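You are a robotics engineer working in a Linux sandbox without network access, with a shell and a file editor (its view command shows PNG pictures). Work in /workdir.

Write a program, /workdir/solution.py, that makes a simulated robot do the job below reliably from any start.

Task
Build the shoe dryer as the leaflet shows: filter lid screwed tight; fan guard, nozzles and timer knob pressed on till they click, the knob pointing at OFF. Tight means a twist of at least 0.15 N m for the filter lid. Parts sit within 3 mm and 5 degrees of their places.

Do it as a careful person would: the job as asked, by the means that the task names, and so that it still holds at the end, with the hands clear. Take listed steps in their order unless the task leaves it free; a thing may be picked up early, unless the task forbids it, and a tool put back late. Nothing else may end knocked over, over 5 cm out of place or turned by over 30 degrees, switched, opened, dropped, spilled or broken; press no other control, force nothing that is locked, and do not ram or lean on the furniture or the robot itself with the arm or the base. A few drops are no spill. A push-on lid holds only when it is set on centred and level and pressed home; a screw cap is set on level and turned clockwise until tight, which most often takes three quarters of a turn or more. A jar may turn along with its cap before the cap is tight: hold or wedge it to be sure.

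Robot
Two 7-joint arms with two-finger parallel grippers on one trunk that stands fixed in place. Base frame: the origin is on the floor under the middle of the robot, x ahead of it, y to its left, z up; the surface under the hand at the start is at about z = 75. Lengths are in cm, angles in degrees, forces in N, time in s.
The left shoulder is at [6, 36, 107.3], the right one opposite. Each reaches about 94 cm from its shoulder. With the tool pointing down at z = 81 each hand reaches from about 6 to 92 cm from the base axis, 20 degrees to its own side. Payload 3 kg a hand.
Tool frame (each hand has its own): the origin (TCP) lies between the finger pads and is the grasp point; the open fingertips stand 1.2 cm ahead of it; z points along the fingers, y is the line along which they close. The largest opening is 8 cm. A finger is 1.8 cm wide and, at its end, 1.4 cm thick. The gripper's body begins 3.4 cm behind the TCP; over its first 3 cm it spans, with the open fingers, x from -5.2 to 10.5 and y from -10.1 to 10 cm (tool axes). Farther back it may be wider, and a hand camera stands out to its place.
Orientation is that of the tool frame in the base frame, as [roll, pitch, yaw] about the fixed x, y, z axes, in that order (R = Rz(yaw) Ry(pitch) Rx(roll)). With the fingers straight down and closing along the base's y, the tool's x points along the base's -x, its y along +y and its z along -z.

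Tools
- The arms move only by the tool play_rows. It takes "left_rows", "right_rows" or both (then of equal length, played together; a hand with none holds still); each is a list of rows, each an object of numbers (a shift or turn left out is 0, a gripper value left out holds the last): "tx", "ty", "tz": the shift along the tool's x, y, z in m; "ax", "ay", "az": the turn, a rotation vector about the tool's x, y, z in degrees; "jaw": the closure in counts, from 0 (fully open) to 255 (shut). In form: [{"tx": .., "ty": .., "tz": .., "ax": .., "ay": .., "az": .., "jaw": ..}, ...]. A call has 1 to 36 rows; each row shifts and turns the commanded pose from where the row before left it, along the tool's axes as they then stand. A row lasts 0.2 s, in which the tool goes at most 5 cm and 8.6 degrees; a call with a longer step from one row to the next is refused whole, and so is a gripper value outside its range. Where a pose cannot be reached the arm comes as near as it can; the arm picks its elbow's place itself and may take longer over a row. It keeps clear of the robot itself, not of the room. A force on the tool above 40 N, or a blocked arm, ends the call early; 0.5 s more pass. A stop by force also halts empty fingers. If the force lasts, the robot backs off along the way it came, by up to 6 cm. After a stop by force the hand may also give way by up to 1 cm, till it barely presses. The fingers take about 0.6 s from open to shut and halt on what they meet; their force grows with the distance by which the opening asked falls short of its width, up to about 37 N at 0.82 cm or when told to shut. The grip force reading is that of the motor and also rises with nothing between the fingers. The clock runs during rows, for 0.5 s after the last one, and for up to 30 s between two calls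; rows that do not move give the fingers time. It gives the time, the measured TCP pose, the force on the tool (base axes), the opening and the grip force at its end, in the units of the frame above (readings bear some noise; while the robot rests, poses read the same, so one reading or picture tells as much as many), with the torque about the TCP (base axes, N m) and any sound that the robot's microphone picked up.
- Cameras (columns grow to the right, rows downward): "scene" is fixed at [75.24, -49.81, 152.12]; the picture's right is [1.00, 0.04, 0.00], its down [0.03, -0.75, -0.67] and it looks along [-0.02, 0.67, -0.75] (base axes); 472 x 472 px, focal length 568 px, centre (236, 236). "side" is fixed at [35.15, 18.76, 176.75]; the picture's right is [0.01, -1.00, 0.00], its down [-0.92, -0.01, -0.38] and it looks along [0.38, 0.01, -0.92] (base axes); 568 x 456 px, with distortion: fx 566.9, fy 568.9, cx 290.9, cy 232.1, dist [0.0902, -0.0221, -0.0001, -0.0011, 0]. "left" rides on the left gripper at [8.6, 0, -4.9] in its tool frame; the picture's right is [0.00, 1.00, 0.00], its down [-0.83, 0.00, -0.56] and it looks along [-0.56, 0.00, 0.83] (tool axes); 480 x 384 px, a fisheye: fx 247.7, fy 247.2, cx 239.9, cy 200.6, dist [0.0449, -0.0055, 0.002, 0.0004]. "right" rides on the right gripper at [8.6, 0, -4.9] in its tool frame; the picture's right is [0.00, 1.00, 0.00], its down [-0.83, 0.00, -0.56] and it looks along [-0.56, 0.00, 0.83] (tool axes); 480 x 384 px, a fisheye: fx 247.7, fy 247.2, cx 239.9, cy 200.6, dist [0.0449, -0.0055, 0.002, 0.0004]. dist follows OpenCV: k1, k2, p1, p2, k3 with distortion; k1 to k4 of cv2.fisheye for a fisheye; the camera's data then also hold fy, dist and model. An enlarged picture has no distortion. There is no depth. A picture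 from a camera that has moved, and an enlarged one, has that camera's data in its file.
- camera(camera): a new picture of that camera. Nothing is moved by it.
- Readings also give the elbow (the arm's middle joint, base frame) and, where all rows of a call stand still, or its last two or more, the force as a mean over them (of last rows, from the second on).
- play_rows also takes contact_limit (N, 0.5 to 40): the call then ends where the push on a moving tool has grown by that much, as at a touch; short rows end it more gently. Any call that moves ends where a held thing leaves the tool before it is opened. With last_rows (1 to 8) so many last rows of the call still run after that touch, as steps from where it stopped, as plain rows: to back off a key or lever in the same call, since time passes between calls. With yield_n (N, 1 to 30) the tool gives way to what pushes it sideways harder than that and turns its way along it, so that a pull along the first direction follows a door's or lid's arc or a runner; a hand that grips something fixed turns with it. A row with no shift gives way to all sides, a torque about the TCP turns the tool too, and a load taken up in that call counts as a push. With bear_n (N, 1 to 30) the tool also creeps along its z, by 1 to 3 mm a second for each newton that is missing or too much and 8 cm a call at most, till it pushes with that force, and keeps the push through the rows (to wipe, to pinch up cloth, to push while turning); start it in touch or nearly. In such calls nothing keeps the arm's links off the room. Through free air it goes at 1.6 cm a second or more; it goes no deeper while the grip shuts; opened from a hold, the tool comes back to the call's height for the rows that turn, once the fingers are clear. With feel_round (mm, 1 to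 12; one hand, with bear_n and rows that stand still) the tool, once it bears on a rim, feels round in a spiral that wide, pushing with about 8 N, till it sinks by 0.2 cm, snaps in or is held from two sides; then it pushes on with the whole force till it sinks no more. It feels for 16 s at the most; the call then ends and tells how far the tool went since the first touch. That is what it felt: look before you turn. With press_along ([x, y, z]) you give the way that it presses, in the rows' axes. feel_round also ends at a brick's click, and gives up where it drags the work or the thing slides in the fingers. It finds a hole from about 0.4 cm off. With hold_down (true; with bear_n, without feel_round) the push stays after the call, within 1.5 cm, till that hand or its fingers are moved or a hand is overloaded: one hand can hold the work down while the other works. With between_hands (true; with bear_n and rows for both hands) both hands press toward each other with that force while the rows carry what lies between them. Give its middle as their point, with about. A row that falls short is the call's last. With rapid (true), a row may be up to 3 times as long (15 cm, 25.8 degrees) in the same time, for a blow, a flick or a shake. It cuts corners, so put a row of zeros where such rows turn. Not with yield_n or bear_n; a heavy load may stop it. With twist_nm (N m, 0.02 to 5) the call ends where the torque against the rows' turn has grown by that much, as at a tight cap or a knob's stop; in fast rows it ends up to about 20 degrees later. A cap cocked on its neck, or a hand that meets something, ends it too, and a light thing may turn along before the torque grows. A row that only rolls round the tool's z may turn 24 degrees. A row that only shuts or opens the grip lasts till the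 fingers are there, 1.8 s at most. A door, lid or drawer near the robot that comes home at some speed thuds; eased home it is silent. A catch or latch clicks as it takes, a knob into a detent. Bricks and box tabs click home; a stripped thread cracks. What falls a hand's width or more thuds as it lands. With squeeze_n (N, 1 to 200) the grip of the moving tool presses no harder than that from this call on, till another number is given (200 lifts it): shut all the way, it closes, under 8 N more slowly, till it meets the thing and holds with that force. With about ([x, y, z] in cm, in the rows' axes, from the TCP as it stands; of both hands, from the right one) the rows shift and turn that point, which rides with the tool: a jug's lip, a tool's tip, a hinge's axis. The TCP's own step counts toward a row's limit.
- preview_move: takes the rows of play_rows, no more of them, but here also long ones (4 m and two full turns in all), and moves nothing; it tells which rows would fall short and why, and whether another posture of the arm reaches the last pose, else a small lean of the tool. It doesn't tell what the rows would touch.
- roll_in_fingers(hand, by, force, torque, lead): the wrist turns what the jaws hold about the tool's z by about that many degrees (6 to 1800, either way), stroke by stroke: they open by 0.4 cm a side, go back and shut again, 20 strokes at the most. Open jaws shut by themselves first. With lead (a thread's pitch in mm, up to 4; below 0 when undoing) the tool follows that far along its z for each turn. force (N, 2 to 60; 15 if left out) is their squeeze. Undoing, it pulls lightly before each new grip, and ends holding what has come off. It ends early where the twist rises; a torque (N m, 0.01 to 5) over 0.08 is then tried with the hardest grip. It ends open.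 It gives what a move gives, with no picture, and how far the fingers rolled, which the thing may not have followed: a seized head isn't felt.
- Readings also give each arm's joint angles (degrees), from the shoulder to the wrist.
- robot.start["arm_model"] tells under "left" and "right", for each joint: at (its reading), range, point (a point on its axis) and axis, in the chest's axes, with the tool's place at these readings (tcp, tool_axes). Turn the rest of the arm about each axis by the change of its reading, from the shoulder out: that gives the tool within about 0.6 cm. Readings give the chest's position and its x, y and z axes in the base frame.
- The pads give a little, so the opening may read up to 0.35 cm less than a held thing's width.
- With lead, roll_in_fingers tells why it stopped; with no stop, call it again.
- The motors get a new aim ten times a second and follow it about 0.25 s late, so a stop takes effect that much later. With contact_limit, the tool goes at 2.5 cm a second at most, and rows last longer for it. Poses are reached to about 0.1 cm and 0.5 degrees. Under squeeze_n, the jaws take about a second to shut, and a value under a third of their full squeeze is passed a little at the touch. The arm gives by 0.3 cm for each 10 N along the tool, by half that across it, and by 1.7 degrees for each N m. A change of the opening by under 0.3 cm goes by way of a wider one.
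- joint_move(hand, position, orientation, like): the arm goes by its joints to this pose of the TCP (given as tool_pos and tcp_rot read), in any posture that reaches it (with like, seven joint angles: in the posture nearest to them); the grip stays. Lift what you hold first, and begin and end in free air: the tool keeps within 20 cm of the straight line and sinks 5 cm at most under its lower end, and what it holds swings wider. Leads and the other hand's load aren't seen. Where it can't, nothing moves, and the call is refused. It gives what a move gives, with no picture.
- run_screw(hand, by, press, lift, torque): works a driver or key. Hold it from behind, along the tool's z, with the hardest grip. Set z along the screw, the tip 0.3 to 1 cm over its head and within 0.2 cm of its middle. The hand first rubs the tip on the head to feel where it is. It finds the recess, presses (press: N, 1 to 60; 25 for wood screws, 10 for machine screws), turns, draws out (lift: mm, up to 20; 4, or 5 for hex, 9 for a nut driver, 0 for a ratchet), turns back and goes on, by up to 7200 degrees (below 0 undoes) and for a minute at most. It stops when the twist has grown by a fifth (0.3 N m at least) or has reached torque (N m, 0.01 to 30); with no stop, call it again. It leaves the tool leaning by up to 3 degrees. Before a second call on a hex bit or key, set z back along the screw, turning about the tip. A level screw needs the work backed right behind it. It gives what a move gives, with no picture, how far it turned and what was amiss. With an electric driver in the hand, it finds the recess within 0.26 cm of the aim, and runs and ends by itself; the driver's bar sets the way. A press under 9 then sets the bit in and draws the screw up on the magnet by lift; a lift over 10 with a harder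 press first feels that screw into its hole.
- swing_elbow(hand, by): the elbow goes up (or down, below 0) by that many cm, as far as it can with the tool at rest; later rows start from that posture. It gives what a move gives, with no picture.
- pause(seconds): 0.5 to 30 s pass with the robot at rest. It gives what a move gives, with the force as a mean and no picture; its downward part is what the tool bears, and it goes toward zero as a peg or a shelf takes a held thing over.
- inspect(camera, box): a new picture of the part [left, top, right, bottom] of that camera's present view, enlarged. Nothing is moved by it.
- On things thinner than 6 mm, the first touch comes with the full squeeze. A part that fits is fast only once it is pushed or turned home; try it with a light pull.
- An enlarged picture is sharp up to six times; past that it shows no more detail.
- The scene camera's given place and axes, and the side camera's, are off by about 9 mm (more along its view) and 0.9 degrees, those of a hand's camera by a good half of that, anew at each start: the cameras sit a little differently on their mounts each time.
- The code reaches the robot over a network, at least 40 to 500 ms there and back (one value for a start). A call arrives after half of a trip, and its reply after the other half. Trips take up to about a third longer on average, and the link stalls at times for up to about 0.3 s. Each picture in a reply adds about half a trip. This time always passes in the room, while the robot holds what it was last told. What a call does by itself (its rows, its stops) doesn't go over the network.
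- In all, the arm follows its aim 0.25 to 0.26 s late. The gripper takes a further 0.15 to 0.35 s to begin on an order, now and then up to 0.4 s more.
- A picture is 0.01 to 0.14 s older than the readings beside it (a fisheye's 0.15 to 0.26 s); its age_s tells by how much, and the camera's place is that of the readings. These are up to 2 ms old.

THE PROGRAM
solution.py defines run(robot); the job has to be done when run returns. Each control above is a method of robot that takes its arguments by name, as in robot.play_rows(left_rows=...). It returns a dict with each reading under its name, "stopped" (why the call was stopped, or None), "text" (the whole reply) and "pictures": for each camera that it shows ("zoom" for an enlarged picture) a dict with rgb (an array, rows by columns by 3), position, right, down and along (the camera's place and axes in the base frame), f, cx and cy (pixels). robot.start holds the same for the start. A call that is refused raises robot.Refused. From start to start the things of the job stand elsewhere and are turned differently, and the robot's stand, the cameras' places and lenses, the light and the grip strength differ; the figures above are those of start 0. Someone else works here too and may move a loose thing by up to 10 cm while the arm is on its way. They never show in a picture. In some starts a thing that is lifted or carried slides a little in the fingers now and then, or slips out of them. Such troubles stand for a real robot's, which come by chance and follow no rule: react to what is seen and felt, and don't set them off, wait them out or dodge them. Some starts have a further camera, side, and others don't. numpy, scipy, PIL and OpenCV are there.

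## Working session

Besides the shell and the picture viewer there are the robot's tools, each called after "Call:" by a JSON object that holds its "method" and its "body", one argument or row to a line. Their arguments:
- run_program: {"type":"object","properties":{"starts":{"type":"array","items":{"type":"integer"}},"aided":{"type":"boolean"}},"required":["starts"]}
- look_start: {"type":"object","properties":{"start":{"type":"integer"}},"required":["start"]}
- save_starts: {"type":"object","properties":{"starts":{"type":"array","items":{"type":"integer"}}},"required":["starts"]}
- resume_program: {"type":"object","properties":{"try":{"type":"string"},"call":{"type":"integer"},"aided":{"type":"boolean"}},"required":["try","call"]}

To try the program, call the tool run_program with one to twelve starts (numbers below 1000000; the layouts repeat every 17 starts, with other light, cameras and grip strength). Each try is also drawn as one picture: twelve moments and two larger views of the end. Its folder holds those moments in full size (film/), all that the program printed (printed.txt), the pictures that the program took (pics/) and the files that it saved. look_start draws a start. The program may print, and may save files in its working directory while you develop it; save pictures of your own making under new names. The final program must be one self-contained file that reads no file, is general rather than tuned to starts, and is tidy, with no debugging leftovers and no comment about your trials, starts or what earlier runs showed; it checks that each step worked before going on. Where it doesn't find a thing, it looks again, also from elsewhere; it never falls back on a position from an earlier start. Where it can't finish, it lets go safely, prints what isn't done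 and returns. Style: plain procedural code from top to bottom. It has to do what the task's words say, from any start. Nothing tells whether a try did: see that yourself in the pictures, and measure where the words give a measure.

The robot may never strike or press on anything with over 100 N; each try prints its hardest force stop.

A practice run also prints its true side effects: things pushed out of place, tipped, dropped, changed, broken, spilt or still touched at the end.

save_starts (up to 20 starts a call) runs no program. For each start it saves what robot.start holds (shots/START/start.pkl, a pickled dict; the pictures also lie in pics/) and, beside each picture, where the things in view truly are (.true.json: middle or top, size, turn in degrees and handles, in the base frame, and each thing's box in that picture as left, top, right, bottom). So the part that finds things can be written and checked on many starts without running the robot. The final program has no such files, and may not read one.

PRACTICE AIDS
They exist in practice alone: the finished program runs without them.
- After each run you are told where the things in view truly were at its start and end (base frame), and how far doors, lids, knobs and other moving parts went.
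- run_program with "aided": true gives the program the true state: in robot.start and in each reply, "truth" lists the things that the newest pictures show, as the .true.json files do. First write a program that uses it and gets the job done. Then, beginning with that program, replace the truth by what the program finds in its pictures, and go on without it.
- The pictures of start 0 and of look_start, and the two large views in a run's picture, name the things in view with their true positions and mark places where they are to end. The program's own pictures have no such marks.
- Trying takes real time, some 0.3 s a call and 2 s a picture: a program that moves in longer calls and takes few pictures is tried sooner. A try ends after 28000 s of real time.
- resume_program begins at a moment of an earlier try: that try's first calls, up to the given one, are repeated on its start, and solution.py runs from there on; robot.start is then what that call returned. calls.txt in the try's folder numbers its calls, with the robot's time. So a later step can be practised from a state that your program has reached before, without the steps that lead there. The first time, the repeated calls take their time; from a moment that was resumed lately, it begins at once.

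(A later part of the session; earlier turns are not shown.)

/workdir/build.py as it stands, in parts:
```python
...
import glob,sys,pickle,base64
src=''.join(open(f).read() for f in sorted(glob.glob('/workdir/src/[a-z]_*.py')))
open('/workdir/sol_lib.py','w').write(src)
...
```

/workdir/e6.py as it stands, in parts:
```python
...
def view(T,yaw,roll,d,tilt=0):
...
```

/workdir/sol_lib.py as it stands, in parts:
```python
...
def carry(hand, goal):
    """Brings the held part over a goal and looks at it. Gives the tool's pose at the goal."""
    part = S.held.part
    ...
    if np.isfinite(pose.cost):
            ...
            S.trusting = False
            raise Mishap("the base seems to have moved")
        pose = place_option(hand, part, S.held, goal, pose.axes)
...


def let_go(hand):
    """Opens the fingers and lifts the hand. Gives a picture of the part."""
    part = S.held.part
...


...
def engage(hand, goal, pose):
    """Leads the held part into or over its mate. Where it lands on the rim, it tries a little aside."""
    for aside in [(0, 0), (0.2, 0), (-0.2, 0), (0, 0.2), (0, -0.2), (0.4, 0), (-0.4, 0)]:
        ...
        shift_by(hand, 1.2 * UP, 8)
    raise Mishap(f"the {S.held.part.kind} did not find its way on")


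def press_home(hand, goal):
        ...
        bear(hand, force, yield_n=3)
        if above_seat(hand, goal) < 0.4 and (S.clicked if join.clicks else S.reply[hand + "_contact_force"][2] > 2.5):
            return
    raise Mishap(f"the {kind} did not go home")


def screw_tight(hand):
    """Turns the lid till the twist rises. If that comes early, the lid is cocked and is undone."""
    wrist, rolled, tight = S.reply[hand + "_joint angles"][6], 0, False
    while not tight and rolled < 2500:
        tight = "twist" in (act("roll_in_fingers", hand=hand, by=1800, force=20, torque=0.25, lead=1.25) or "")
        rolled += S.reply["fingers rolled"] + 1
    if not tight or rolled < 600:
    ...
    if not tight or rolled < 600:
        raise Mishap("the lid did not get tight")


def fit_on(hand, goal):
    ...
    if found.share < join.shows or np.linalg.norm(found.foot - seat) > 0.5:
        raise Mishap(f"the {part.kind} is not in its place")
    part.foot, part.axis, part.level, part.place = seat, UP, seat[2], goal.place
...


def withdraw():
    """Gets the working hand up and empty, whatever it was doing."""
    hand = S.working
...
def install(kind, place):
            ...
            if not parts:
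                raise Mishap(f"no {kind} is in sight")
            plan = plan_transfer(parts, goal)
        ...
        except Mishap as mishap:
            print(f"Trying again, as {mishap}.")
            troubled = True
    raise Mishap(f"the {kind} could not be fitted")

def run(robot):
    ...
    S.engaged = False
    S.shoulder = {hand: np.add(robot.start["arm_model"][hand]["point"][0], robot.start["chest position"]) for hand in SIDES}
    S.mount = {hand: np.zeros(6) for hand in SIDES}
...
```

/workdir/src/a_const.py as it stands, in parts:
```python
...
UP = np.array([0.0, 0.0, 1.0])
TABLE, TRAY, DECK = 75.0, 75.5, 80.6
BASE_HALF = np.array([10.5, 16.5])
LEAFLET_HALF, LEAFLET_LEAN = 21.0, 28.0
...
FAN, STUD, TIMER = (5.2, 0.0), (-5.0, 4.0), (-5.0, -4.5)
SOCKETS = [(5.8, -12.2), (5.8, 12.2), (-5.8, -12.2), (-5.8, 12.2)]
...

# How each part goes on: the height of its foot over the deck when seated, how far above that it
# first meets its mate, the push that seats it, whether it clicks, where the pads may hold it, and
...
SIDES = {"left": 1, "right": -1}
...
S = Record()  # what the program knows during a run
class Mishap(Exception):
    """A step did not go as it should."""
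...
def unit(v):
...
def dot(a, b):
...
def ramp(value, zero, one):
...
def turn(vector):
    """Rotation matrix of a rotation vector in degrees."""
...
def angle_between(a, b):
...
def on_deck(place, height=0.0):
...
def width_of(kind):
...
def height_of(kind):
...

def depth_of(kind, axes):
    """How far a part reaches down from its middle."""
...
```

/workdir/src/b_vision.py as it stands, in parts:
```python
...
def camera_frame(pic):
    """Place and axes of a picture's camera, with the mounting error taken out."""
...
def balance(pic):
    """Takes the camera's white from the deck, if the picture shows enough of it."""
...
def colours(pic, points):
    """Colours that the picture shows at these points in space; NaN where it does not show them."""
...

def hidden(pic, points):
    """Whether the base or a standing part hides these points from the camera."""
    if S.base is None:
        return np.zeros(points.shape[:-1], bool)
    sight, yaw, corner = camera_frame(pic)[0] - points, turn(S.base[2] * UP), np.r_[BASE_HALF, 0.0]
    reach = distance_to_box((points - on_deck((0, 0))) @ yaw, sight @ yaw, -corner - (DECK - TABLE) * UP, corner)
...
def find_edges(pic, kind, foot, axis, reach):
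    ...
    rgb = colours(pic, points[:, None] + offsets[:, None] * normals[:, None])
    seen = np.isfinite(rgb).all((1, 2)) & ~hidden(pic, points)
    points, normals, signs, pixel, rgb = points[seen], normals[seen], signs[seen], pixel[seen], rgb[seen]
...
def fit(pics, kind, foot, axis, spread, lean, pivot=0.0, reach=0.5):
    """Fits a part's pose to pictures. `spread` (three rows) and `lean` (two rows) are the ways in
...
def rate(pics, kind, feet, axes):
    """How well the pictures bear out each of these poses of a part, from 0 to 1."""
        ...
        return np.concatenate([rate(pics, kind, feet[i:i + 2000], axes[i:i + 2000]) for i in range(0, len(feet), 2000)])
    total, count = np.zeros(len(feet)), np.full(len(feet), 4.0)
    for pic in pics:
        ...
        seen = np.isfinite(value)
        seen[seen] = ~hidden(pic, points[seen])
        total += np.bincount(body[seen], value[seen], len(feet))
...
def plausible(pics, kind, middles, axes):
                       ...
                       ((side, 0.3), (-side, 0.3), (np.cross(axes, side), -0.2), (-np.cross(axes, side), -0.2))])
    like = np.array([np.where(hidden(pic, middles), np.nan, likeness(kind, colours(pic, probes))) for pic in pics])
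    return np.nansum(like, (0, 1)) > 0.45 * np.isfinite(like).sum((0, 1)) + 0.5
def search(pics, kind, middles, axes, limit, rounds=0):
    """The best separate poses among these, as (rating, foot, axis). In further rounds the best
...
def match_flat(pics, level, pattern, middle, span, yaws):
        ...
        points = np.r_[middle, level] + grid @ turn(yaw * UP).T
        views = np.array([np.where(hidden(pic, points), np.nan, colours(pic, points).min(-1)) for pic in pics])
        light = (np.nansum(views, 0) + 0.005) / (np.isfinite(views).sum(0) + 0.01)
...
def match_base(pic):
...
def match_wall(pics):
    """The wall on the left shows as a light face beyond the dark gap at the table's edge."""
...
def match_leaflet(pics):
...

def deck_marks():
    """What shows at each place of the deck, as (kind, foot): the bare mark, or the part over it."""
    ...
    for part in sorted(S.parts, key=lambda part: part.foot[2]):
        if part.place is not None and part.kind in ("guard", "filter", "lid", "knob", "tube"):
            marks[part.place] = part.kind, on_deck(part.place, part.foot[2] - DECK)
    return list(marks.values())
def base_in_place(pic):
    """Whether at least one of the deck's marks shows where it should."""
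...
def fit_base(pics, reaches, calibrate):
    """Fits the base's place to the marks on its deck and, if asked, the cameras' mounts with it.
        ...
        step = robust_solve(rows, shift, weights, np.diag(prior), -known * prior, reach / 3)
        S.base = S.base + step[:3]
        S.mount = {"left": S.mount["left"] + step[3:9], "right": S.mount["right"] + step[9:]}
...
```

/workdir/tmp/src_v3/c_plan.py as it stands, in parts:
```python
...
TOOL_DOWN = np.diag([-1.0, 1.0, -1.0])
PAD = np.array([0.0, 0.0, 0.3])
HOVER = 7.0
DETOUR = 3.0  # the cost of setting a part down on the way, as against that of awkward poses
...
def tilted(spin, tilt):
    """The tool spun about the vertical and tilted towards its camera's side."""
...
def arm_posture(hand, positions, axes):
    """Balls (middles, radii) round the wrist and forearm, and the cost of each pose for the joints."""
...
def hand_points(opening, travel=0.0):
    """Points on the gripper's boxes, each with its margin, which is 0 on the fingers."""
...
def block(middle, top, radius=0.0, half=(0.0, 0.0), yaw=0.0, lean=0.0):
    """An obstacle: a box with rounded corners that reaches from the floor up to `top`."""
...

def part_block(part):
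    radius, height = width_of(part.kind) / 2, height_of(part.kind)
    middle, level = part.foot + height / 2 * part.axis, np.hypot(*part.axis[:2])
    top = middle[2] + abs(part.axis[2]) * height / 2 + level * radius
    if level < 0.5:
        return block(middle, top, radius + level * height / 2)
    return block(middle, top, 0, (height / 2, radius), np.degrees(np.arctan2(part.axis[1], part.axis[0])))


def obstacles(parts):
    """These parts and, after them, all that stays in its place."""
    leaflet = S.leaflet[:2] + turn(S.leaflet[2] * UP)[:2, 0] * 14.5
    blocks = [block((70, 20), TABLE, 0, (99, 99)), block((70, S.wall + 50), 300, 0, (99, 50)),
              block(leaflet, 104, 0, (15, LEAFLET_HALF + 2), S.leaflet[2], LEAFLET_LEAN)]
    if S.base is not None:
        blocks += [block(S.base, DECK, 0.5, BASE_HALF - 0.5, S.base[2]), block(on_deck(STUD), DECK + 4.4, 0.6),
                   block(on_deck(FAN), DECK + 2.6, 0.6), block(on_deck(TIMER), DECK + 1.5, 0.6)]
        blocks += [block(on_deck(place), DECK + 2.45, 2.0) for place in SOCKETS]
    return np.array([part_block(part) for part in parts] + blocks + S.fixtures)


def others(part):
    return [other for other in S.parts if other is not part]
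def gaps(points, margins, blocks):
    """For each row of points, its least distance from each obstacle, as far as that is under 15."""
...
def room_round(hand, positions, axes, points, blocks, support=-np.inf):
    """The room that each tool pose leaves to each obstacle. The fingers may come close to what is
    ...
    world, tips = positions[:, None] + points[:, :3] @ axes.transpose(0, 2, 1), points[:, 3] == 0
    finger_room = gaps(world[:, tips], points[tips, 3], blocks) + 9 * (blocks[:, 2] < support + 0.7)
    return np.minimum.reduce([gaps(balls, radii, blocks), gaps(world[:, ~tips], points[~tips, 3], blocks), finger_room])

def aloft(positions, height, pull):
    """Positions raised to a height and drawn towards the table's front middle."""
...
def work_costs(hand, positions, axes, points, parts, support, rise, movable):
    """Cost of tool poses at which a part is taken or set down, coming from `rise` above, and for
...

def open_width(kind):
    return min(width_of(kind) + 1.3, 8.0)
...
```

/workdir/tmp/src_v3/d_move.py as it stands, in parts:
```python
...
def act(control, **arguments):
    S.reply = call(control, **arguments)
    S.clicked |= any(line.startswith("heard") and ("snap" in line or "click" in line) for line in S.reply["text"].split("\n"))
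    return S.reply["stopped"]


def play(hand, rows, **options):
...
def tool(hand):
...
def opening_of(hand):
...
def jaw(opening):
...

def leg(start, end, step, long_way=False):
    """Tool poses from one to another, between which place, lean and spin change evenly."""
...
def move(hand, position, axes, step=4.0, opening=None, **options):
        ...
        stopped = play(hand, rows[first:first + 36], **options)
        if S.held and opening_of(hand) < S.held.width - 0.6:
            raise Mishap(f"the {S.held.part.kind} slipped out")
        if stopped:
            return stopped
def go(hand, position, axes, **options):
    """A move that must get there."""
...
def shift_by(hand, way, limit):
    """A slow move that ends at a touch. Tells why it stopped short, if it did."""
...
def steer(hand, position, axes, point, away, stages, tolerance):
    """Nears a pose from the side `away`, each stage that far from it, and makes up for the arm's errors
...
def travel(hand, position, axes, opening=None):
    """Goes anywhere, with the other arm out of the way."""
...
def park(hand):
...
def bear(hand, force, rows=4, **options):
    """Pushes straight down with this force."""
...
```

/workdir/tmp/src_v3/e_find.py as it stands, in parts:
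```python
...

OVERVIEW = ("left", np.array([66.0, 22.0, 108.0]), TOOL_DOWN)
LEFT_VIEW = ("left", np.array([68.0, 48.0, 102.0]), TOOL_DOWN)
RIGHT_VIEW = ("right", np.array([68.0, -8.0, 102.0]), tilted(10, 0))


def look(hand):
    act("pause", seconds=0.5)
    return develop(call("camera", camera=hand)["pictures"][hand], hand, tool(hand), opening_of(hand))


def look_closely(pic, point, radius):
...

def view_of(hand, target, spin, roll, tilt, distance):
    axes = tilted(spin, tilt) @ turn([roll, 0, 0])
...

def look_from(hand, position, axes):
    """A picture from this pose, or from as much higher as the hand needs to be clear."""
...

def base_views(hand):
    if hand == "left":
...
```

```bash
cd /workdir; python3 - <<'E'
def sub(f,a,b,n=1):
    p='/workdir/src/'+f; s=open(p).read(); assert s.count(a)==n,(f,a,s.count(a)); open(p,'w').write(s.replace(a,b))
def between(f,a,b,new):
    p='/workdir/src/'+f; s=open(p).read(); i=s.index(a); j=s.index(b,i) if b else len(s); open(p,'w').write(s[:i]+new+s[j:])

sub('a_const.py','''def depth_of(''','''def middle_of(kind, pose):
    return pose.foot + height_of(kind) / 2 * pose.axis


def over_deck(points):
    return (abs((points - on_deck((0, 0))) @ turn(S.base[2] * UP))[..., :2] < BASE_HALF).all(-1)


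def depth_of(''')

sub('b_vision.py','''def hidden(pic, points):
    """Whether the base or a standing part hides these points from the camera."""''','''def hidden(eye, points):
    """Whether the base or a standing part hides these points from a camera's place."""''')
sub('b_vision.py','sight, yaw, corner = camera_frame(pic)[0] - points,','sight, yaw, corner = eye - points,')
sub('b_vision.py','all((1, 2)) & ~hidden(pic, points)','all((1, 2)) & ~hidden(eye, points)')
sub('b_vision.py','hidden(pic, points[seen])','hidden(pic.position, points[seen])')
sub('b_vision.py','hidden(pic, middles)','hidden(pic.position, middles)')
sub('b_vision.py','np.where(hidden(pic, points), np.nan, colours(pic, points).min(-1)) for pic in pics])','np.where(hidden(pic.position, points), np.nan, colours(pic, points).min(-1))\n                          for pic in pics])')
sub('b_vision.py','np.full(len(feet), 4.0)','np.full(len(feet), width_of(kind) + height_of(kind))')
sub('b_vision.py','("guard", "filter", "lid", "knob", "tube")','("guard", "filter", "lid", "tube")')

between('c_plan.py','def part_block(part):','def obstacles(parts):','''def part_block(part):
    radius, height = width_of(part.kind) / 2, height_of(part.kind)
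    middle, level = middle_of(part.kind, part), np.hypot(*part.axis[:2])
    top = middle[2] + depth_of(part.kind, -part.axis)
    if level < 0.5:
        return block(middle, top, radius + level * height / 2)
    half = level * height / 2 + abs(part.axis[2]) * radius, radius
    return block(middle, top, 0, half, np.degrees(np.arctan2(part.axis[1], part.axis[0])))


''')
sub('c_plan.py','''    finger_room = gaps(world[:, tips], points[tips, 3], blocks) + 9 * (blocks[:, 2] < support + 0.7)
''','''    above = world[:, tips, 2].min(1, keepdims=True) > support
    finger_room = gaps(world[:, tips], points[tips, 3], blocks) + 9 * above * (blocks[:, 2] < support + 0.7)
''')
between('c_plan.py','def open_width(kind):',None,'''def standing(part):
    return abs(part.axis[2]) > 0.97


def threaded(part, other):
    """Whether two parts share their upright axis."""
    return np.linalg.norm((part.foot - other.foot)[:2]) < 0.8 and min(part.axis[2], other.axis[2]) > 0.97


def pick_options(hand, part, rolls=(0,), shift=0.0, square=True):
    """Ways to take a part. The hand is tilted about the closing line and rolled about the line across
    that. It stands `shift` off the part's middle, so that one finger draws it in. A grip that is not
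    square to the part's axis only serves to carry it as it lies."""
    kind, width, height = part.kind, width_of(part.kind), height_of(part.kind)
    grips, tilts = JOINS[kind].grips, np.arange(-48, 49, 6)
    if part.axis[2] < 0.97:
        high = max(grips[-1], 1.6)
        grips, tilts = [high, height / 2, height - high], np.arange(-64, 65, 4 if square else 16)
    spins = np.arange(-180, 180, 6) + np.degrees(np.arctan2(part.axis[1], part.axis[0]))
    spin, tilt, roll, grip = (values.ravel() for values in np.meshgrid(spins, tilts, rolls, grips))
    axes = tilted(spin, tilt) @ turn(np.outer(roll, [1, 0, 0]))
    sideways, skew, inward = (part.axis @ axes).T
    overhang = np.where(inward < 0, height - grip, grip)
    most_skew = (0.25 if standing(part) else 0.05) if square else (0.6 if kind == "tube" else 1.1)
    usable = (abs(skew) < most_skew) & ((overhang < 3.2) | (abs(inward) < 0.5))
    axes, tilt, roll, grip, sideways, skew, inward = (v[usable] for v in (axes, tilt, roll, grip, sideways, skew, inward))
    opening = min((width if square else np.hypot(width, height)) + 1.3 + 2 * abs(shift), 8.0)
    rise_x, rise_y, rise_z = abs(axes[:, 2].T)
    pads = part.foot + grip[:, None] * part.axis + shift * axes[:, :, 1] * [1, 1, 0]
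    pads[:, 2] = np.maximum(pads[:, 2], part.level + 0.2 + 0.9 * (rise_x + rise_z) + (opening / 2 + 1.4) * rise_y)
    grip, chord = (pads - part.foot) @ part.axis, 0.9 / np.maximum(abs(sideways), abs(inward)).clip(0.7)
    overlap = np.minimum(height - grip, chord) + np.minimum(grip, chord) - width / 2 * abs(skew) * square
    positions, points = pads - axes @ PAD, hand_points(opening, opening - width)
    parts = [other for other in others(part) if not threaded(part, other)]
    cost, blocker = work_costs(hand, positions, axes, points, parts, part.level, HOVER, True)
    cost += (tilt / 35) ** 2 + abs(roll) / 10 + abs(shift) / 2 + 2 * abs(skew) + ramp(overlap, 1.3, 0.6)
    for tried in S.tried:
        if tried.hand == hand and np.linalg.norm(tried.middle - middle_of(kind, part)) < 1.5:
            cost += 1.5 * ramp(angle_between(axes[:, :, 0], tried.axes[:, 0]), 40, 0)
    return [Record(cost=cost[i], hand=hand, part=part, middle=middle_of(kind, part), position=positions[i], axes=axes[i],
                   opening=opening, square=square, blocker=parts[blocker[i]] if blocker[i] >= 0 else None)
            for i in np.nonzero(np.isfinite(cost) & (overlap > 0.6))[0]]


def hold_of(pick, position, axes):
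    """A part's pose in the frame of a tool that has closed on it there."""
    part, across = pick.part, np.array([1, 0, 1])
    foot, axis = (part.foot - position) @ axes, part.axis @ axes
    grip = dot(PAD - foot, axis)
    gripped, axis = (foot + grip * axis) * across, unit(axis * across) if pick.square else axis
    return Record(part=part, foot=gripped - grip * axis, axis=axis, arrow=part.arrow @ axes, opening=pick.opening)


def place_option(hand, hold, goal, near=None):
    """The cheapest way to bring a held part to a goal; turning away from the axes `near` costs more."""
    kind, leaning = hold.part.kind, TOOL_DOWN @ hold.axis
    hinge, polar = unit(np.cross(leaning, UP) + [0, 1e-9, 0]), angle_between(leaning, UP)
    spins = np.arange(-180, 180, 6)
    if goal.arrow is not None:
        arrow = turn(hinge * polar) @ TOOL_DOWN @ hold.arrow
        spins = np.degrees([np.arctan2(goal.arrow[1], goal.arrow[0]) - np.arctan2(arrow[1], arrow[0])])
    spin, lean = (values.ravel() for values in np.meshgrid(spins, goal.leans))
    axes = turn(np.outer(spin, UP)) @ turn(np.outer(polar - lean, hinge)) @ TOOL_DOWN
    middles = goal.foot + np.outer(depth_of(kind, axes @ hold.axis), UP)
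    positions = middles - axes @ middle_of(kind, hold)
    parts = [other for other in others(hold.part) if not threaded(goal, other)]
    points = hand_points(hold.opening, hold.opening - width_of(kind))
    cost = work_costs(hand, positions, axes, points, parts, goal.foot[2], goal.rise, False)[0]
    cost += abs(lean - goal.leans[0]) / 7 + np.where(abs(polar - lean) > (3 if kind == "lid" and goal.place else 66), np.inf, 0)
    if goal.place is None:
        spine = middles[:, None] + (axes @ hold.axis)[:, None] * np.linspace(-0.5, 0.5, 5)[:, None] * height_of(kind)
        cost += 3 * ramp(gaps(spine, np.full(5, width_of(kind) / 2), obstacles(parts)[:-1]).min(1), 3, 0)
    if near is not None:
        cost += Rotation.from_matrix(axes @ near.T).magnitude() * 3
    best = cost.argmin()
    return Record(cost=cost[best], position=positions[best], axes=axes[best])


def goal_for(kind, place):
    """Where a part is let go of. A collar slides down the rest of its tube by itself."""
    join = JOINS[kind]
    entry = 3.0 if kind == "collar" else join.entry
    return Record(place=place, foot=on_deck(place, join.seat + join.entry - entry), axis=UP, leans=[0], entry=entry,
                  rise=entry + 3.5, arrow=turn(S.base[2] * UP)[:, 0] if kind == "knob" else None)


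def free_spots(part, leans):
    """Goals on the bare table in front of the base, the roomiest first. `leans` are the angles from
    upright at which the part may be set down there, the best first."""
    feet = np.array([(x, y, TABLE) for x in range(45, 60, 3) for y in range(-12, 43, 3)])
    room = gaps(feet[:, None], np.zeros(1), obstacles(others(part))[:-1]).min(1)
    spots = []
    for i in np.argsort(np.linalg.norm(feet - part.foot, axis=1) / 20 - np.minimum(room, 13)):
        if room[i] > 4 and all(np.linalg.norm(spot.foot - feet[i]) > 8 for spot in spots):
            spots.append(Record(place=None, foot=feet[i], axis=UP, leans=leans, rise=4.0, arrow=None))
    return spots[:5]


def best_transfer(picks, goals, limit=99):
    """The cheapest of these picks that also brings its part to one of the goals for less than `limit`."""
    best, placings = None, {}
    for goal in goals:
        for pick in sorted(picks, key=lambda pick: pick.cost)[:600]:
            if pick.cost >= limit:
                break
            hold = hold_of(pick, pick.position, pick.axes)
            key = id(goal), pick.hand, *np.r_[hold.foot, hold.axis * 3, hold.arrow * 9 * (goal.arrow is not None)].round(1)
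            if key not in placings:
                placings[key] = place_option(pick.hand, hold, goal).cost
            if pick.cost + placings[key] < limit:
                best, limit = Record(pick=pick, goal=goal), pick.cost + placings[key]
        limit -= 1.5 * (best is not None)
    return best


def plan_aside(part):
    """A transfer to a free spot that leaves a part upright or, failing that, easier to stand up: an
    upturned part is laid on its side, and one that lies in a tight corner is carried out as it lies."""
    polar = angle_between(part.axis, UP)
    aims = [[0] if part.kind == "tube" else [0, 7, 14]] if polar < 135 else [[90, 98]]
    for leans, square in [(aims[0], True)] + [([90 * round(polar / 90)], square) for square in (True, False)] * int(polar > 14):
        picks = [pick for hand in SIDES for pick in pick_options(hand, part, square=square)]
        plan = best_transfer(picks, free_spots(part, leans))
        if plan is None or plan.pick.cost > DETOUR:
            rolls = [-10, -5, 0, 5, 10] if standing(part) else [-21, -14, -7, 0, 7, 14, 21]
            shifts = (-1.8, 0, 1.8) if square and width_of(part.kind) < 3.2 else (0,)
            picks = [pick for hand in SIDES for shift in shifts for pick in pick_options(hand, part, rolls, shift, square)]
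            plan = best_transfer(picks, free_spots(part, leans))
        if plan is not None:
            return plan


def plan_transfer(parts, goal):
    """The next transfer towards getting one of these parts to the goal: straight there, to a spot
    where it can be gripped anew, or of another part out of the way."""
    picks = [pick for part in parts if part.axis[2] > 0.999 for hand in SIDES for pick in pick_options(hand, part)]
    easiest = min(picks, key=lambda pick: pick.cost, default=Record(part=parts[0], cost=99))
    plan = best_transfer(picks, [goal], min(easiest.cost, DETOUR) + DETOUR + 1.5) or plan_aside(easiest.part)
    for _ in range(3):
        if plan is None or plan.pick.blocker is None:
            break
        plan = plan_aside(plan.pick.blocker)
    if plan is None or plan.pick.blocker is not None:
        raise Mishap(f"there is no way to take the {parts[0].kind}")
    return plan
''')
between('c_plan.py','def obstacles(parts):','def others(part):','''def obstacles(parts):
    """These parts and, after them, all that stays in its place. The table comes last."""
    leaflet = S.leaflet[:2] + turn(S.leaflet[2] * UP)[:2, 0] * 14.5
    blocks = [block(leaflet, 104, 0, (15, LEAFLET_HALF + 2), S.leaflet[2], LEAFLET_LEAN), block((70, S.wall + 50), 300, 0, (99, 50))]
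    if S.base is not None:
        blocks += [block(S.base, DECK, 0.5, BASE_HALF - 0.5, S.base[2]), block(on_deck(STUD), DECK + 4.4, 0.6),
                   block(on_deck(FAN), DECK + 2.6, 0.6), block(on_deck(TIMER), DECK + 1.5, 0.6)]
        blocks += [block(on_deck(place), DECK + 2.45, 2.0) for place in SOCKETS]
    return np.array([part_block(part) for part in parts] + blocks + S.fixtures + [block((70, 20), TABLE, 0, (99, 99))])


''')

sub('d_move.py','''    S.clicked |= any(line.startswith("heard") and ("snap" in line or "click" in line) for line in S.reply["text"].split("\\n"))
''','''    heard = " ".join(line for line in S.reply["text"].split("\\n") if line.startswith("heard"))
    if "snap" in heard or "pop" in heard:
        S.clicked = heard.rfind("snap") > heard.rfind("pop")
''')
sub('d_move.py','''        if S.held and opening_of(hand) < S.held.width - 0.6:
            raise Mishap(f"the {S.held.part.kind} slipped out")
''','''        check_grip(hand)
''')
sub('d_move.py','''def leg(start, end''','''def check_grip(hand):
    if S.held and opening_of(hand) < S.held.width - 0.6:
        act("pause", seconds=1)
        S.held.width = opening_of(hand)
        if S.held.width < 0.8:
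            lost, S.held = S.held.part, None
            S.parts = others(lost)
            raise Mishap(f"the {lost.kind} slipped out")


def leg(start, end''')

between('e_find.py','OVERVIEW = ','def look(hand):','''OVERVIEW = ("left", np.array([66.0, 22.0, 108.0]), TOOL_DOWN)
LEFT_VIEW = ("left", np.array([68.0, 48.0, 102.0]), TOOL_DOWN)
RIGHT_VIEW = ("right", np.array([68.0, -8.0, 102.0]), tilted(10, 0))
ALL_VIEWS = [("left", np.array([50.0, 8.0, 106.0]), TOOL_DOWN), ("left", np.array([50.0, 44.0, 106.0]), TOOL_DOWN),
             LEFT_VIEW, OVERVIEW, ("left", np.array([80.0, 44.0, 106.0]), tilted(-120, -10)),
             RIGHT_VIEW, ("right", np.array([78.0, 0.0, 106.0]), tilted(120, -10))]


''')
between('e_find.py','def view_of(','def look_from(','''def view_of(target, spin, roll, tilt, distance):
    """The tool pose from which its camera has a point well in view."""
    axes = tilted(spin, tilt) @ turn(np.multiply.outer(roll, [1, 0, 0]))
    return target - axes @ CAMERA - np.asarray(distance)[..., None] * (axes @ [-0.37, 0, 0.93]), axes


''')
sub('e_find.py','OVERVIEW = (','CAMERA = np.array([8.6, 0.0, -4.9])\nOVERVIEW = (')
between('e_find.py','def base_views(hand):',None,'''def look_at_base(hand):
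    if hand == "left":
        return [look_from(hand, *view_of(on_deck((0, 0)), *angles)) for angles in ((-10, -22, 0, 24), (10, 22, 0, 24))]
    return [look_from(hand, *view_of(on_deck((-2, -6)), *angles)) for angles in ((0, -26, 0, 28), (40, 20, 22, 29))]


def look_at_part(part):
    """Two close pictures of a part from different sides."""
    middle = middle_of(part.kind, part)
    rim = middle + np.r_[np.eye(3), -np.eye(3)[:2]] * width_of(part.kind) / 2
    spin, tilt, distance = (v.ravel() for v in np.meshgrid(np.arange(-180, 180, 20), [-30, -15, 0, 12], [19, 23, 27, 32]))
    positions, axes = view_of(middle, spin, 0 * spin, tilt, distance)
    eyes, costs, pics = positions + axes @ CAMERA, {}, []
    covered = np.array([hidden(eye, rim).mean() for eye in eyes])
    for hand in SIDES:
        room = room_round(hand, positions, axes, hand_points(8.0), obstacles(S.parts + [part])).min(1)
        joints = np.maximum(arm_posture(hand, positions, axes)[2], arm_posture(hand, aloft(positions, 104, 5), axes)[2])
        costs[hand] = joints + distance / 8 + 4 * covered + (tilt / 40) ** 2 + np.where(room < 2, np.inf, 0)
    for _ in range(2):
        hand = min(SIDES, key=lambda hand: costs[hand].min() + (hand != S.working))
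        best = costs[hand].argmin()
        travel(hand, positions[best], axes[best], 8.0)
        pics.append(look(hand))
        costs = {hand: cost + 5 * ramp(angle_between(eyes - middle, eyes[best] - middle), 45, 0) for hand, cost in costs.items()}
    return pics


def find_base():
    """Finds the base's place to a few millimetres. Gives the picture."""
    for shift in ((0, 0, 0), (-6, -10, 4), (-6, 12, 4), (8, 0, 0)):
        pic = look_from(OVERVIEW[0], OVERVIEW[1] + shift, OVERVIEW[2])
        base, match = match_base(pic)
        if match > 0.5:
            move_base(base if S.base is None or np.linalg.norm((base - S.base) * [1, 1, 0.25]) > 1 else S.base)
            balance(pic)
            return pic
    raise Mishap("the base is not in sight")


def follow_base():
    pics = [find_base()] + look_at_base("left")
    if fit_base(pics, (0.8, 0.45, 0.3, 0.2, 0.12), False) < 0.25:
        raise Mishap("the base's marks do not fit the pictures")
    S.base_known = True


def get_bearings():
    """Finds the base, the wall, the leaflet and the parts, and measures the cameras' mounts on the base."""
    pics = [find_base()]
    S.leaflet = match_leaflet(pics)[0]
    pics += look_at_base("left") + [look_from(*LEFT_VIEW), look_from(*RIGHT_VIEW)] + look_at_base("right")
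    if fit_base(pics[:3] + pics[5:], (1.2, 0.8, 0.45, 0.3, 0.2, 0.12, 0.1), True) < 0.6:
        raise Mishap("the base's marks do not fit the pictures")
    S.leaflet = match_leaflet(pics[:5])[0]
    wall, match = match_wall(pics[3:4])
    S.wall = wall[1] if match > 0.6 else S.wall
    find_standing_parts(pics)
    S.fixtures = []
    for side in (1, -1):
        on_tray = [part for part in S.parts if part.level == TRAY and side * (part.foot[1] - S.base[1]) > 0]
        for parts, top, rim in ((on_tray, TRAY, 4.3), ([part for part in on_tray if part.kind == "tube"], TRAY + 2.8, 2.3)):
            if parts:
                middle, size, yaw = cv2.minAreaRect(np.array([part.foot[:2] for part in parts], np.float32))
                S.fixtures.append(block(middle, top, 0, np.array(size) / 2 + rim, yaw))


def missing(kind):
    return len(JOINS[kind].places) - sum(part.kind == kind for part in S.parts)


def new_part(kind, foot, axis):
    level = foot[2] + height_of(kind) / 2 * axis[2] - depth_of(kind, axis)
    return Record(kind=kind, foot=foot, axis=axis, level=level, arrow=np.array([1.0, 0, 0]), place=None)


def level_under(pics, kind, foot):
    """The height of what a part stands on: the deck, a wooden tray or the table."""
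    if over_deck(foot):
        return DECK
    ring = np.r_[foot[:2], TRAY] + turn(np.outer(np.arange(0, 360, 10), UP))[:, 0] * (width_of(kind) / 2 + 0.5)
    red, _, blue = np.log(np.concatenate([colours(pic, ring) for pic in pics]) + 0.04).T
    return TRAY if (red - blue > 0.35).sum() > 0.4 * (abs(red - blue) < 0.25).sum() else TABLE


def locate(part, pics):
    """Fits the place and heading of a part that is at rest. Gives the share of its outline that was seen."""
    found = fit(pics, part.kind, part.foot, part.axis, np.diag([0.4, 0.4, 0.001]), np.diag([0.001, 0, 4])[::2],
                height_of(part.kind) / 2)
    part.foot, part.axis = found.foot, part.axis if standing(part) else found.axis
    return found.share


def find_arrow(pic, foot, axis):
    """The way in which the white triangle on the knob points, and how well it matches."""
    ticks = np.arange(-1.8, 1.81, 0.04)
    u, v = np.meshgrid(ticks, ticks, indexing="ij")
    first = unit(np.cross([0, 1, 0], axis))
    frame = np.array([first, np.cross(axis, first)])
    light = colours(pic, foot + height_of("knob") * axis + np.dstack([u, v]) @ frame).min(-1)
    on_top = (np.hypot(u, v) < 1.4) & np.isfinite(light)
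    if on_top.sum() < 2000:
        return first, 0.0
    light = np.where(on_top, light, np.median(light[on_top])).astype(np.float32)
    angles, scores = np.radians(np.arange(0, 360, 1.0)), []
    for c, s in zip(np.cos(angles), np.sin(angles)):
        along, across = (c * u + s * v)[6:-6, 6:-6], (c * v - s * u)[6:-6, 6:-6]
        triangle = ramp(np.minimum(along + 0.1, 0.93 * (0.565 * (1.3 - along) / 1.4 - abs(across))), -0.04, 0.04)
        scores.append(cv2.matchTemplate(light, triangle.astype(np.float32), cv2.TM_CCOEFF_NORMED).max())
    best = angles[np.argmax(scores)]
    return np.array([np.cos(best), np.sin(best)]) @ frame, max(scores)


def read_arrow(pic, foot, axis):
    return find_arrow(look_closely(pic, foot + height_of("knob") * axis, 2.2), foot, axis)


def table_grid():
    """Places all over the table, each at the height of what lies there."""
    feet = np.stack(np.meshgrid(np.arange(38, 102, 0.4), np.arange(-22, S.wall - 1, 0.4), [TRAY - 0.2]), -1).reshape(-1, 3)
    feet[over_deck(feet), 2] = DECK
    return feet[gaps(feet[:, None], np.zeros(1), obstacles([])[:1])[:, 0] > 0]


def find_standing_parts(pics):
    S.parts, feet, found = [], table_grid(), []
    for kind in JOINS:
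        for _, foot, _ in search(pics, kind, feet + height_of(kind) / 2 * UP, np.tile(UP, (len(feet), 1)), missing(kind) + 4):
            near = sorted(pics, key=lambda pic: np.linalg.norm(pic.position - foot))[:4]
            part = new_part(kind, np.r_[foot[:2], level_under(near, kind, foot)], UP)
            share = locate(part, near)
            found.append((rate(near, kind, part.foot[None], part.axis[None])[0] + 0.3 * share, part))
    for rating, part in sorted(found, key=lambda entry: -entry[0]):
        clash = any(np.linalg.norm((part.foot - other.foot)[:2]) < (width_of(part.kind) + width_of(other.kind)) / 2 - 0.5
                    for other in S.parts)
        if rating > 0.6 and missing(part.kind) and not clash:
            S.parts.append(part)
            if part.kind == "knob":
                part.arrow = max((find_arrow(pic, part.foot, UP) for pic in pics), key=lambda arrow: arrow[1])[0]


def search_anyhow(pics, kind, feet, count, limit):
    """Searches for a part that lies, stands or leans near these places, or sits on its mate."""
    axes = unit(S.random.normal(size=(count, 3)) * S.random.choice([[1, 1, 0.02], [1, 1, 1], [0.02, 0.02, 1]], count))
    middles = S.random.choice(feet, count) + np.outer(depth_of(kind, axes) + S.random.exponential(0.9, count) - 0.3, UP)
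    free = gaps(middles[:, None], np.zeros(1), obstacles(S.parts)).min(1) > 0.4
    seated = [on_deck(place, JOINS[kind].seat + height_of(kind) / 2 + rise) for place in free_places(kind) for rise in (0, 0.6)]
    return search(pics, kind, np.vstack([middles[free], *seated]), np.vstack([axes[free], *[UP] * len(seated)]), limit, 5)


def free_places(kind):
    return [place for place in JOINS[kind].places if not any((part.kind, part.place) == (kind, place) for part in S.parts)]


def fit_freely(pics, kind, middle, axis):
    side = unit(np.cross(axis, [0.6, 0.8, 0.001]))
    return fit(pics, kind, middle - height_of(kind) / 2 * axis, axis, np.eye(3) * 0.4,
               np.array([side, np.cross(axis, side)]) * 8, height_of(kind) / 2)


def study(guess):
    """Looks closely where a part seems to be and, if it is there, adds it to the known ones."""
    kind, pics, feet = guess.kind, look_at_part(guess), table_grid()
    near = feet[np.linalg.norm((feet - middle_of(kind, guess))[:, :2], axis=1) < 3 + height_of(kind) / 4]
    poses = [guess] + [new_part(kind, foot, axis) for _, foot, axis in search_anyhow(pics, kind, near, 20000, 2) if len(near)]
    best = max((fit_freely(pics, kind, middle_of(kind, pose), axis) for pose in poses for axis in (pose.axis, -pose.axis, UP, -UP)),
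               key=lambda found: found.support)
    middle = middle_of(kind, best)
    known = any(np.linalg.norm(middle - middle_of(other.kind, other)) < 1.2 and other.kind != "guard" for other in S.parts)
    if best.share < 0.55 or known:
        return
    axis = best.axis * (-1 if best.axis[2] < -0.1 and kind in ("tube", "filter") else 1)
    axis = UP * np.sign(axis[2]) if abs(axis[2]) > 0.997 else axis
    part = new_part(kind, middle - height_of(kind) / 2 * axis, axis)
    if kind == "knob":
        part.arrow = find_arrow(pics[1], part.foot, axis)[0]
    S.parts.append(part)


def survey():
    """Looks over the whole table and finds the parts that are not where they were."""
    if not S.base_known:
        follow_base()
    views = ALL_VIEWS if S.working != "right" else ALL_VIEWS[::-1]
    pics = [look_from(hand, position + S.random.uniform(-2, 2, 3), axes) for hand, position, axes in views]
    S.parts = [part for part in S.parts if part.place or rate(pics, part.kind, part.foot[None], part.axis[None])[0] > 0.35]
    for kind in filter(missing, JOINS):
        for _, foot, axis in search_anyhow(pics, kind, table_grid(), 250000, missing(kind) + 3):
            if missing(kind):
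                study(new_part(kind, foot, axis))
''')
sub('b_vision.py','''def deck_marks():''','''def move_base(base):
    """Notes a new place of the base. The parts on it go along."""
    S.base = base
    for part in S.parts:
        if part.place is not None:
            part.foot = on_deck(part.place, part.foot[2] - DECK)


def deck_marks():''')
sub('b_vision.py','marks[part.place] = part.kind, on_deck(part.place, part.foot[2] - DECK)','marks[part.place] = part.kind, part.foot')
sub('b_vision.py','S.base = S.base + step[:3]','move_base(S.base + step[:3])')
between('a_const.py','# How each part goes on','SIDES = ','''# How each part goes on, in the leaflet's order: where, the height of its foot over the deck when
# seated, how far above that it first meets its mate, the push that seats it, whether it clicks,
# where the pads may hold it, and the least share of its outline that shows once it is in place.
JOINS = {kind: Record(places=places, seat=seat, entry=entry, push=push, clicks=clicks, grips=grips, shows=shows)
         for kind, places, seat, entry, push, clicks, grips, shows in [
             ("wheel", [FAN], 0.7, 1.9, 5, False, [1.15], 0.35),
             ("guard", [FAN], 0.0, 2.6, 16, True, [1.8, 2.3], 0.4),
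             ("filter", [STUD], 0.3, 4.1, 6, False, [2.0], 0.25),
             ("lid", [STUD], 3.67, 0.8, 4, False, [1.15], 0.4),
             ("knob", [TIMER], 0.05, 1.55, 22, True, [1.2, 1.6, 2.0], 0.4),
             ("tube", SOCKETS, 0.0, 2.45, 12, False, [13.0], 0.4),
             ("collar", SOCKETS, 2.45, 12.55, 4, False, [1.15, 1.5], 0.2),
             ("nozzle", SOCKETS, 13.6, 1.4, 28, True, [2.9], 0.4)]}
LID_TRAVEL = 0.35

''')
E
cat > src/f_job.py <<'E'


# ---------------------------------------------------------------- the job

def held_pose(hand):
    position, axes = tool(hand)
    return position + axes @ S.held.foot, axes @ S.held.axis


def doubt(part, reason):
    """Forgets a part, so that it is looked for anew."""
    S.parts = others(part)
    raise Mishap(f"the {part.kind} {reason}")


def check_place(part, pic):
    """Makes sure that a part is where and as it is thought to be, and notes its exact place."""
    if locate(part, [pic]) < 0.5:
        doubt(part, "is not where it should be")
    if part.kind == "knob" and part.axis[2] > 0.97:
        part.arrow, match = read_arrow(pic, part.foot, part.axis)
        if match < 0.8:
            doubt(part, "does not show its arrow")


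def close_on(pick, position):
    hand, part = pick.hand, pick.part
    steer(hand, position, pick.axes, PAD, UP, (3.0, 0.05, 0, 0, 0), 0.12)
    if tool(hand)[0][2] > position[2] + 0.6:
        doubt(part, "could not be reached")
    play(hand, [{"jaw": 255}], squeeze_n=200)
    if opening_of(hand) < 1 or pick.square and abs(opening_of(hand) - width_of(part.kind) + 0.1) > 0.4:
        play(hand, [{"jaw": jaw(pick.opening)}])
        doubt(part, "was missed by the fingers")
    S.held = hold_of(pick, *tool(hand))
    S.held.width = opening_of(hand)


def take(pick):
    travel(pick.hand, pick.position + HOVER * UP, pick.axes, pick.opening)
    foot, axis = pick.part.foot, pick.part.axis
    check_place(pick.part, look(pick.hand))
    swing = turn(np.degrees(np.cross(axis, pick.part.axis)[2]) * UP)
    pick.axes = swing @ pick.axes
    close_on(pick, pick.part.foot + swing @ (pick.position - foot))


def check_hold(pic):
    """Measures how far the part has slid down, and perhaps shifted or turned, between the fingers.
    Gives the share of its outline that was seen."""
    kind, (position, axes) = S.held.part.kind, pic.tool
    foot, axis = held_pose(pic.hand)
    pivot, slides = dot(position + axes @ PAD - foot, axis), np.arange(0, min(height_of(kind), 3.4), 0.55)
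    across, closing, best = unit(np.cross(axes[:, 1], UP)), axes[:, 1], None
    for shift, lean, tips in ((0.001, 0.001, [0]), (0.2, 0.001, [0]), (0.2, 3, [-25, -16, -7, 0, 7, 16, 25])):
        ways = np.array([across * shift, closing * 0.001, UP * 0.3]), np.array([closing * lean, across * 0.001])
        found = max((fit([pic], kind, foot + pivot * (axis - tipped) - slide * UP, tipped, *ways, pivot, 0.4)
                     for slide in slides for tipped in turn(np.outer(tips, closing)) @ axis), key=lambda found: found.support)
        telling = lean < 1 or kind == "tube" or angle_between(found.axis, axis) > 8
        if best is None or telling and found.support > best.support + 0.25 * abs(best.support) + 25:
            best = found
    if best.share > 0.45:
        S.held.foot, S.held.axis = (best.foot - position) @ axes, best.axis @ axes
        if kind == "knob" and best.axis[2] > 0.9:
            arrow, match = read_arrow(pic, best.foot, best.axis)
            S.held.arrow = arrow @ axes if match > 0.93 else S.held.arrow
    return best.share


def carry(hand, goal):
    """Brings the held part over a goal and looks at it. Gives the tool's pose at the goal."""
    kind, pose = S.held.part.kind, place_option(hand, S.held, goal)
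    if np.isfinite(pose.cost):
        aside = unit(pose.axes[:, 0] * [1, 1, 0]) * (2.5 if kind == "tube" and goal.place else 0)
        travel(hand, pose.position + goal.rise * UP + aside, pose.axes)
        pic, axis = look(hand), S.held.axis
        check_grip(hand)
        if (check_hold(pic) < 0.45 or angle_between(axis, S.held.axis) > 8) and goal.place:
            raise Mishap(f"the {kind} lies askew in the fingers")
        if goal.place and not S.base_checked and not base_in_place(pic):
            S.base_checked, S.base_known = True, False
            raise Mishap("the base seems to have moved")
        pose = place_option(hand, S.held, goal, pose.axes)
    if not np.isfinite(pose.cost):
        raise Mishap(f"the {kind} cannot be set down as it is held")
    return pose


def let_go(hand):
    """Opens the fingers and lifts the hand. Gives a picture of the part."""
    hold = S.held
    hold.part.foot, hold.part.axis = held_pose(hand)
    S.held, S.engaged = None, False
    play(hand, [{"jaw": jaw(hold.opening)}])
    position, axes = tool(hand)
    go(hand, position + HOVER * UP, axes, step=1.5)
    return look(hand)


def put_aside(hand, spot):
    part, pose = S.held.part, carry(hand, spot)
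    if not steer(hand, pose.position, pose.axes, S.held.foot, UP, (1.5, 0.8), 0.3):
        shift_by(hand, -3 * UP, 2.5)
    pic = let_go(hand)
    middle, axis = middle_of(part.kind, part), unit(part.axis * ([1, 1, 0] if spot.leans[0] == 90 else UP))
    part.foot = np.r_[middle[:2], TABLE + depth_of(part.kind, axis)] - height_of(part.kind) / 2 * axis
    part.axis, part.level = axis, TABLE
    check_place(part, pic)


def above_seat(hand, goal):
    return held_pose(hand)[0][2] - goal.foot[2]


def engage(hand, goal, pose):
    """Leads the held part into or over its mate. Where it lands on the rim, it tries a little aside."""
    S.engaged = True
    for aside in [(0, 0), (0.2, 0), (-0.2, 0), (0, 0.2), (0, -0.2), (0.4, 0), (-0.4, 0)]:
        mouth = pose.position + goal.entry * UP + (pose.axes[:, :2] @ aside) * [1, 1, 0]
        touch = steer(hand, mouth, pose.axes, S.held.foot, UP, (1.1, 0.6, 0.45, 0.35, 0.25, 0.2), 0.05)
        if touch or shift_by(hand, -above_seat(hand, goal) * UP, 4):
            bear(hand, 5, yield_n=2)
        if above_seat(hand, goal) < goal.entry - 0.4:
            return
        shift_by(hand, 1.2 * UP, 8)
    S.base_known = False
    raise Mishap(f"the {S.held.part.kind} did not find its way on")


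def press_home(hand, goal):
    kind = S.held.part.kind
    join, S.engaged = JOINS[kind], True
    for force in (min(join.push, 8), join.push, join.push, join.push + 4, join.push + 7):
        if above_seat(hand, goal) > 0.9:
            shift_by(hand, -above_seat(hand, goal) * UP, 4)
        bear(hand, force, yield_n=3)
        if S.clicked if join.clicks else above_seat(hand, goal) < 0.4 and S.reply[hand + "_contact_force"][2] > 2.5:
            return
    raise Mishap(f"the {kind} did not go home")


def screw_tight(hand):
    """Turns the lid till the twist rises. If that comes early, the lid is cocked and is undone."""
    wrist, rolled, tight = S.reply[hand + "_joint angles"][6], 0, False
    while not tight and rolled < 2500:
        tight = "twist" in (act("roll_in_fingers", hand=hand, by=1800, force=20, torque=0.25, lead=1.25) or "")
        rolled += abs(S.reply["fingers rolled"]) + 1
    if not tight or rolled < 600:
        act("roll_in_fingers", hand=hand, by=-1800, force=20, lead=-1.25)
    hold, S.held = S.held, None
    play(hand, [{"jaw": jaw(7)}])
    play(hand, [{"az": SIDES[hand] * (S.reply[hand + "_joint angles"][6] - wrist) / 15}] * 15)
    if not tight or rolled < 600:
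        doubt(hold.part, "did not get tight")
    S.held = hold


def finish(pick, goal):
    """Seats the held part, lets go and checks it. A knob is turned to OFF if it points beside it."""
    hand, part, join = pick.hand, pick.part, JOINS[pick.part.kind]
    seat = on_deck(goal.place, join.seat - LID_TRAVEL * (part.kind == "lid"))
    for _ in range(6):
        if part.kind != "collar":
            press_home(hand, goal)
        if part.kind == "lid":
            screw_tight(hand)
        position, pick.axes = tool(hand)
        pic = let_go(hand)
        found, off = fit([pic], part.kind, seat, UP, np.eye(3) * 0.1, np.eye(3)[:2] * 0.001), 0
        if found.share < join.shows or np.linalg.norm(found.foot - seat) > 0.5:
            doubt(part, "is not in its place")
        part.foot, part.axis, part.level = seat, UP, seat[2]
        if part.kind == "knob":
            part.arrow = read_arrow(pic, found.foot, UP)[0]
            off = np.degrees(np.arctan2(np.cross(part.arrow, goal.arrow)[2], dot(part.arrow, goal.arrow)))
        if abs(off) < 2.5 and (S.clicked or not join.clicks):
            part.place = goal.place
            S.base_known = np.linalg.norm((found.foot - seat)[:2]) < 0.22
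            return
        close_on(pick, position)
        steps = int(min(abs(off), 20)) + 1
        row = dict(zip(("ax", "ay", "az"), map(float, tool(hand)[1][2] * np.clip(off, -20, 20) / steps)))
        play(hand, [row] * steps, contact_limit=12)
    raise Mishap(f"the {part.kind} did not stay as it should")


def transfer(plan, goal):
    pick, hand = plan.pick, plan.pick.hand
    S.tried.append(pick)
    take(pick)
    if plan.goal is goal and threaded(pick.part, goal) and above_seat(hand, goal) < goal.entry - 0.3:
        return finish(pick, goal)
    go(hand, tool(hand)[0] + HOVER * UP, pick.axes, step=1.0)
    if plan.goal is not goal:
        return put_aside(hand, plan.goal)
    engage(hand, goal, carry(hand, goal))
    finish(pick, goal)


def withdraw():
    """Gets the working hand up and empty, whatever it was doing."""
    hand = S.working
    if hand is None:
        return
    stuck = S.held and S.engaged and (S.clicked or shift_by(hand, HOVER * UP, 12))
    S.engaged = False
    if stuck:
        let_go(hand)
    elif tool(hand)[0][2] < 103:
        shift_by(hand, HOVER * UP, 12)
    if S.held:
        polar = angle_between(held_pose(hand)[1], UP)
        spots = [spot for leans in ([0], [90], [180]) for spot in free_spots(S.held.part, leans)]
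        put_aside(hand, min(spots, key=lambda spot: place_option(hand, S.held, spot).cost + abs(spot.leans[0] - polar) / 20))


def note_seated(kind):
    """A part that needs neither a click nor a turn may have dropped into its place by itself."""
    for part in S.parts:
        for place in free_places(kind):
            seat = on_deck(place, JOINS[kind].seat)
            if part.kind == kind != "lid" and not JOINS[kind].clicks and part.axis[2] > 0.99 and np.linalg.norm(part.foot - seat) < 0.4:
                part.foot, part.axis, part.place = seat, UP, place


def install(kind):
    """Fits one more part of a kind, and mends what goes wrong on the way."""
    troubled, places = False, free_places(kind)
    S.base_checked, S.clicked, S.tried = False, False, []
    for _ in range(20):
        try:
            if troubled:
                withdraw()
            if not S.base_known:
                follow_base()
            if any(map(missing, JOINS)) and (troubled or missing(kind)):
                survey()
                note_seated(kind)
            troubled, parts = False, [part for part in S.parts if part.kind == kind and part.place is None]
            if free_places(kind) == places:
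                if not parts:
                    raise Mishap(f"no {kind} is in sight")
                goal = goal_for(kind, places[0])
                transfer(plan_transfer(parts, goal), goal)
            if free_places(kind) != places:
                return
        except Mishap as mishap:
            print(f"Trying again, as {mishap}.")
            troubled = True
    raise Mishap(f"the {kind} could not be fitted")


def persist(action):
    for attempt in range(3):
        try:
            return action()
        except Mishap as mishap:
            if attempt == 2:
                raise
            print(f"Trying again, as {mishap}.")


def stand_clear():
    withdraw()
    park(S.working or "left")


def run(robot):
    S.robot, S.reply, S.random = robot, robot.start, np.random.default_rng(0)
    S.held, S.working, S.engaged, S.clicked, S.base_known = None, "right", False, False, True
    S.shoulder = {hand: np.add(robot.start["arm_model"][hand]["point"][0], robot.start["chest position"]) for hand in SIDES}
    S.mount = {hand: np.zeros(6) for hand in SIDES}
    S.white = {hand: np.float32(170) for hand in SIDES}
    S.base, S.leaflet, S.wall, S.parts = None, np.array([88.0, 22.0, 0.0]), 63.0, []
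    S.fixtures = [block((70, 20), TRAY + height_of("tube"), 0, (99, 99))]
    try:
        persist(get_bearings)
        for kind in JOINS:
            while free_places(kind):
                install(kind)
    except Mishap as mishap:
        print(f"Giving up, as {mishap}.")
    try:
        persist(stand_clear)
    except Mishap as mishap:
        print(f"The hands may not be clear, as {mishap}.")
    undone = [f"{len(free_places(kind))} {kind}" for kind in JOINS if free_places(kind)]
    print("Not fitted: " + ", ".join(undone) + "." if undone else "The shoe dryer is built.")
E
python3 - <<'E'
p='/workdir/src/e_find.py'; s=open(p).read()
s=s.replace('''    if not S.base_known:
        follow_base()
    views =''','''    views ='''); open(p,'w').write(s)
E
python3 build.py; python3 -c "import sol_lib"
```

```text
(no output)
```

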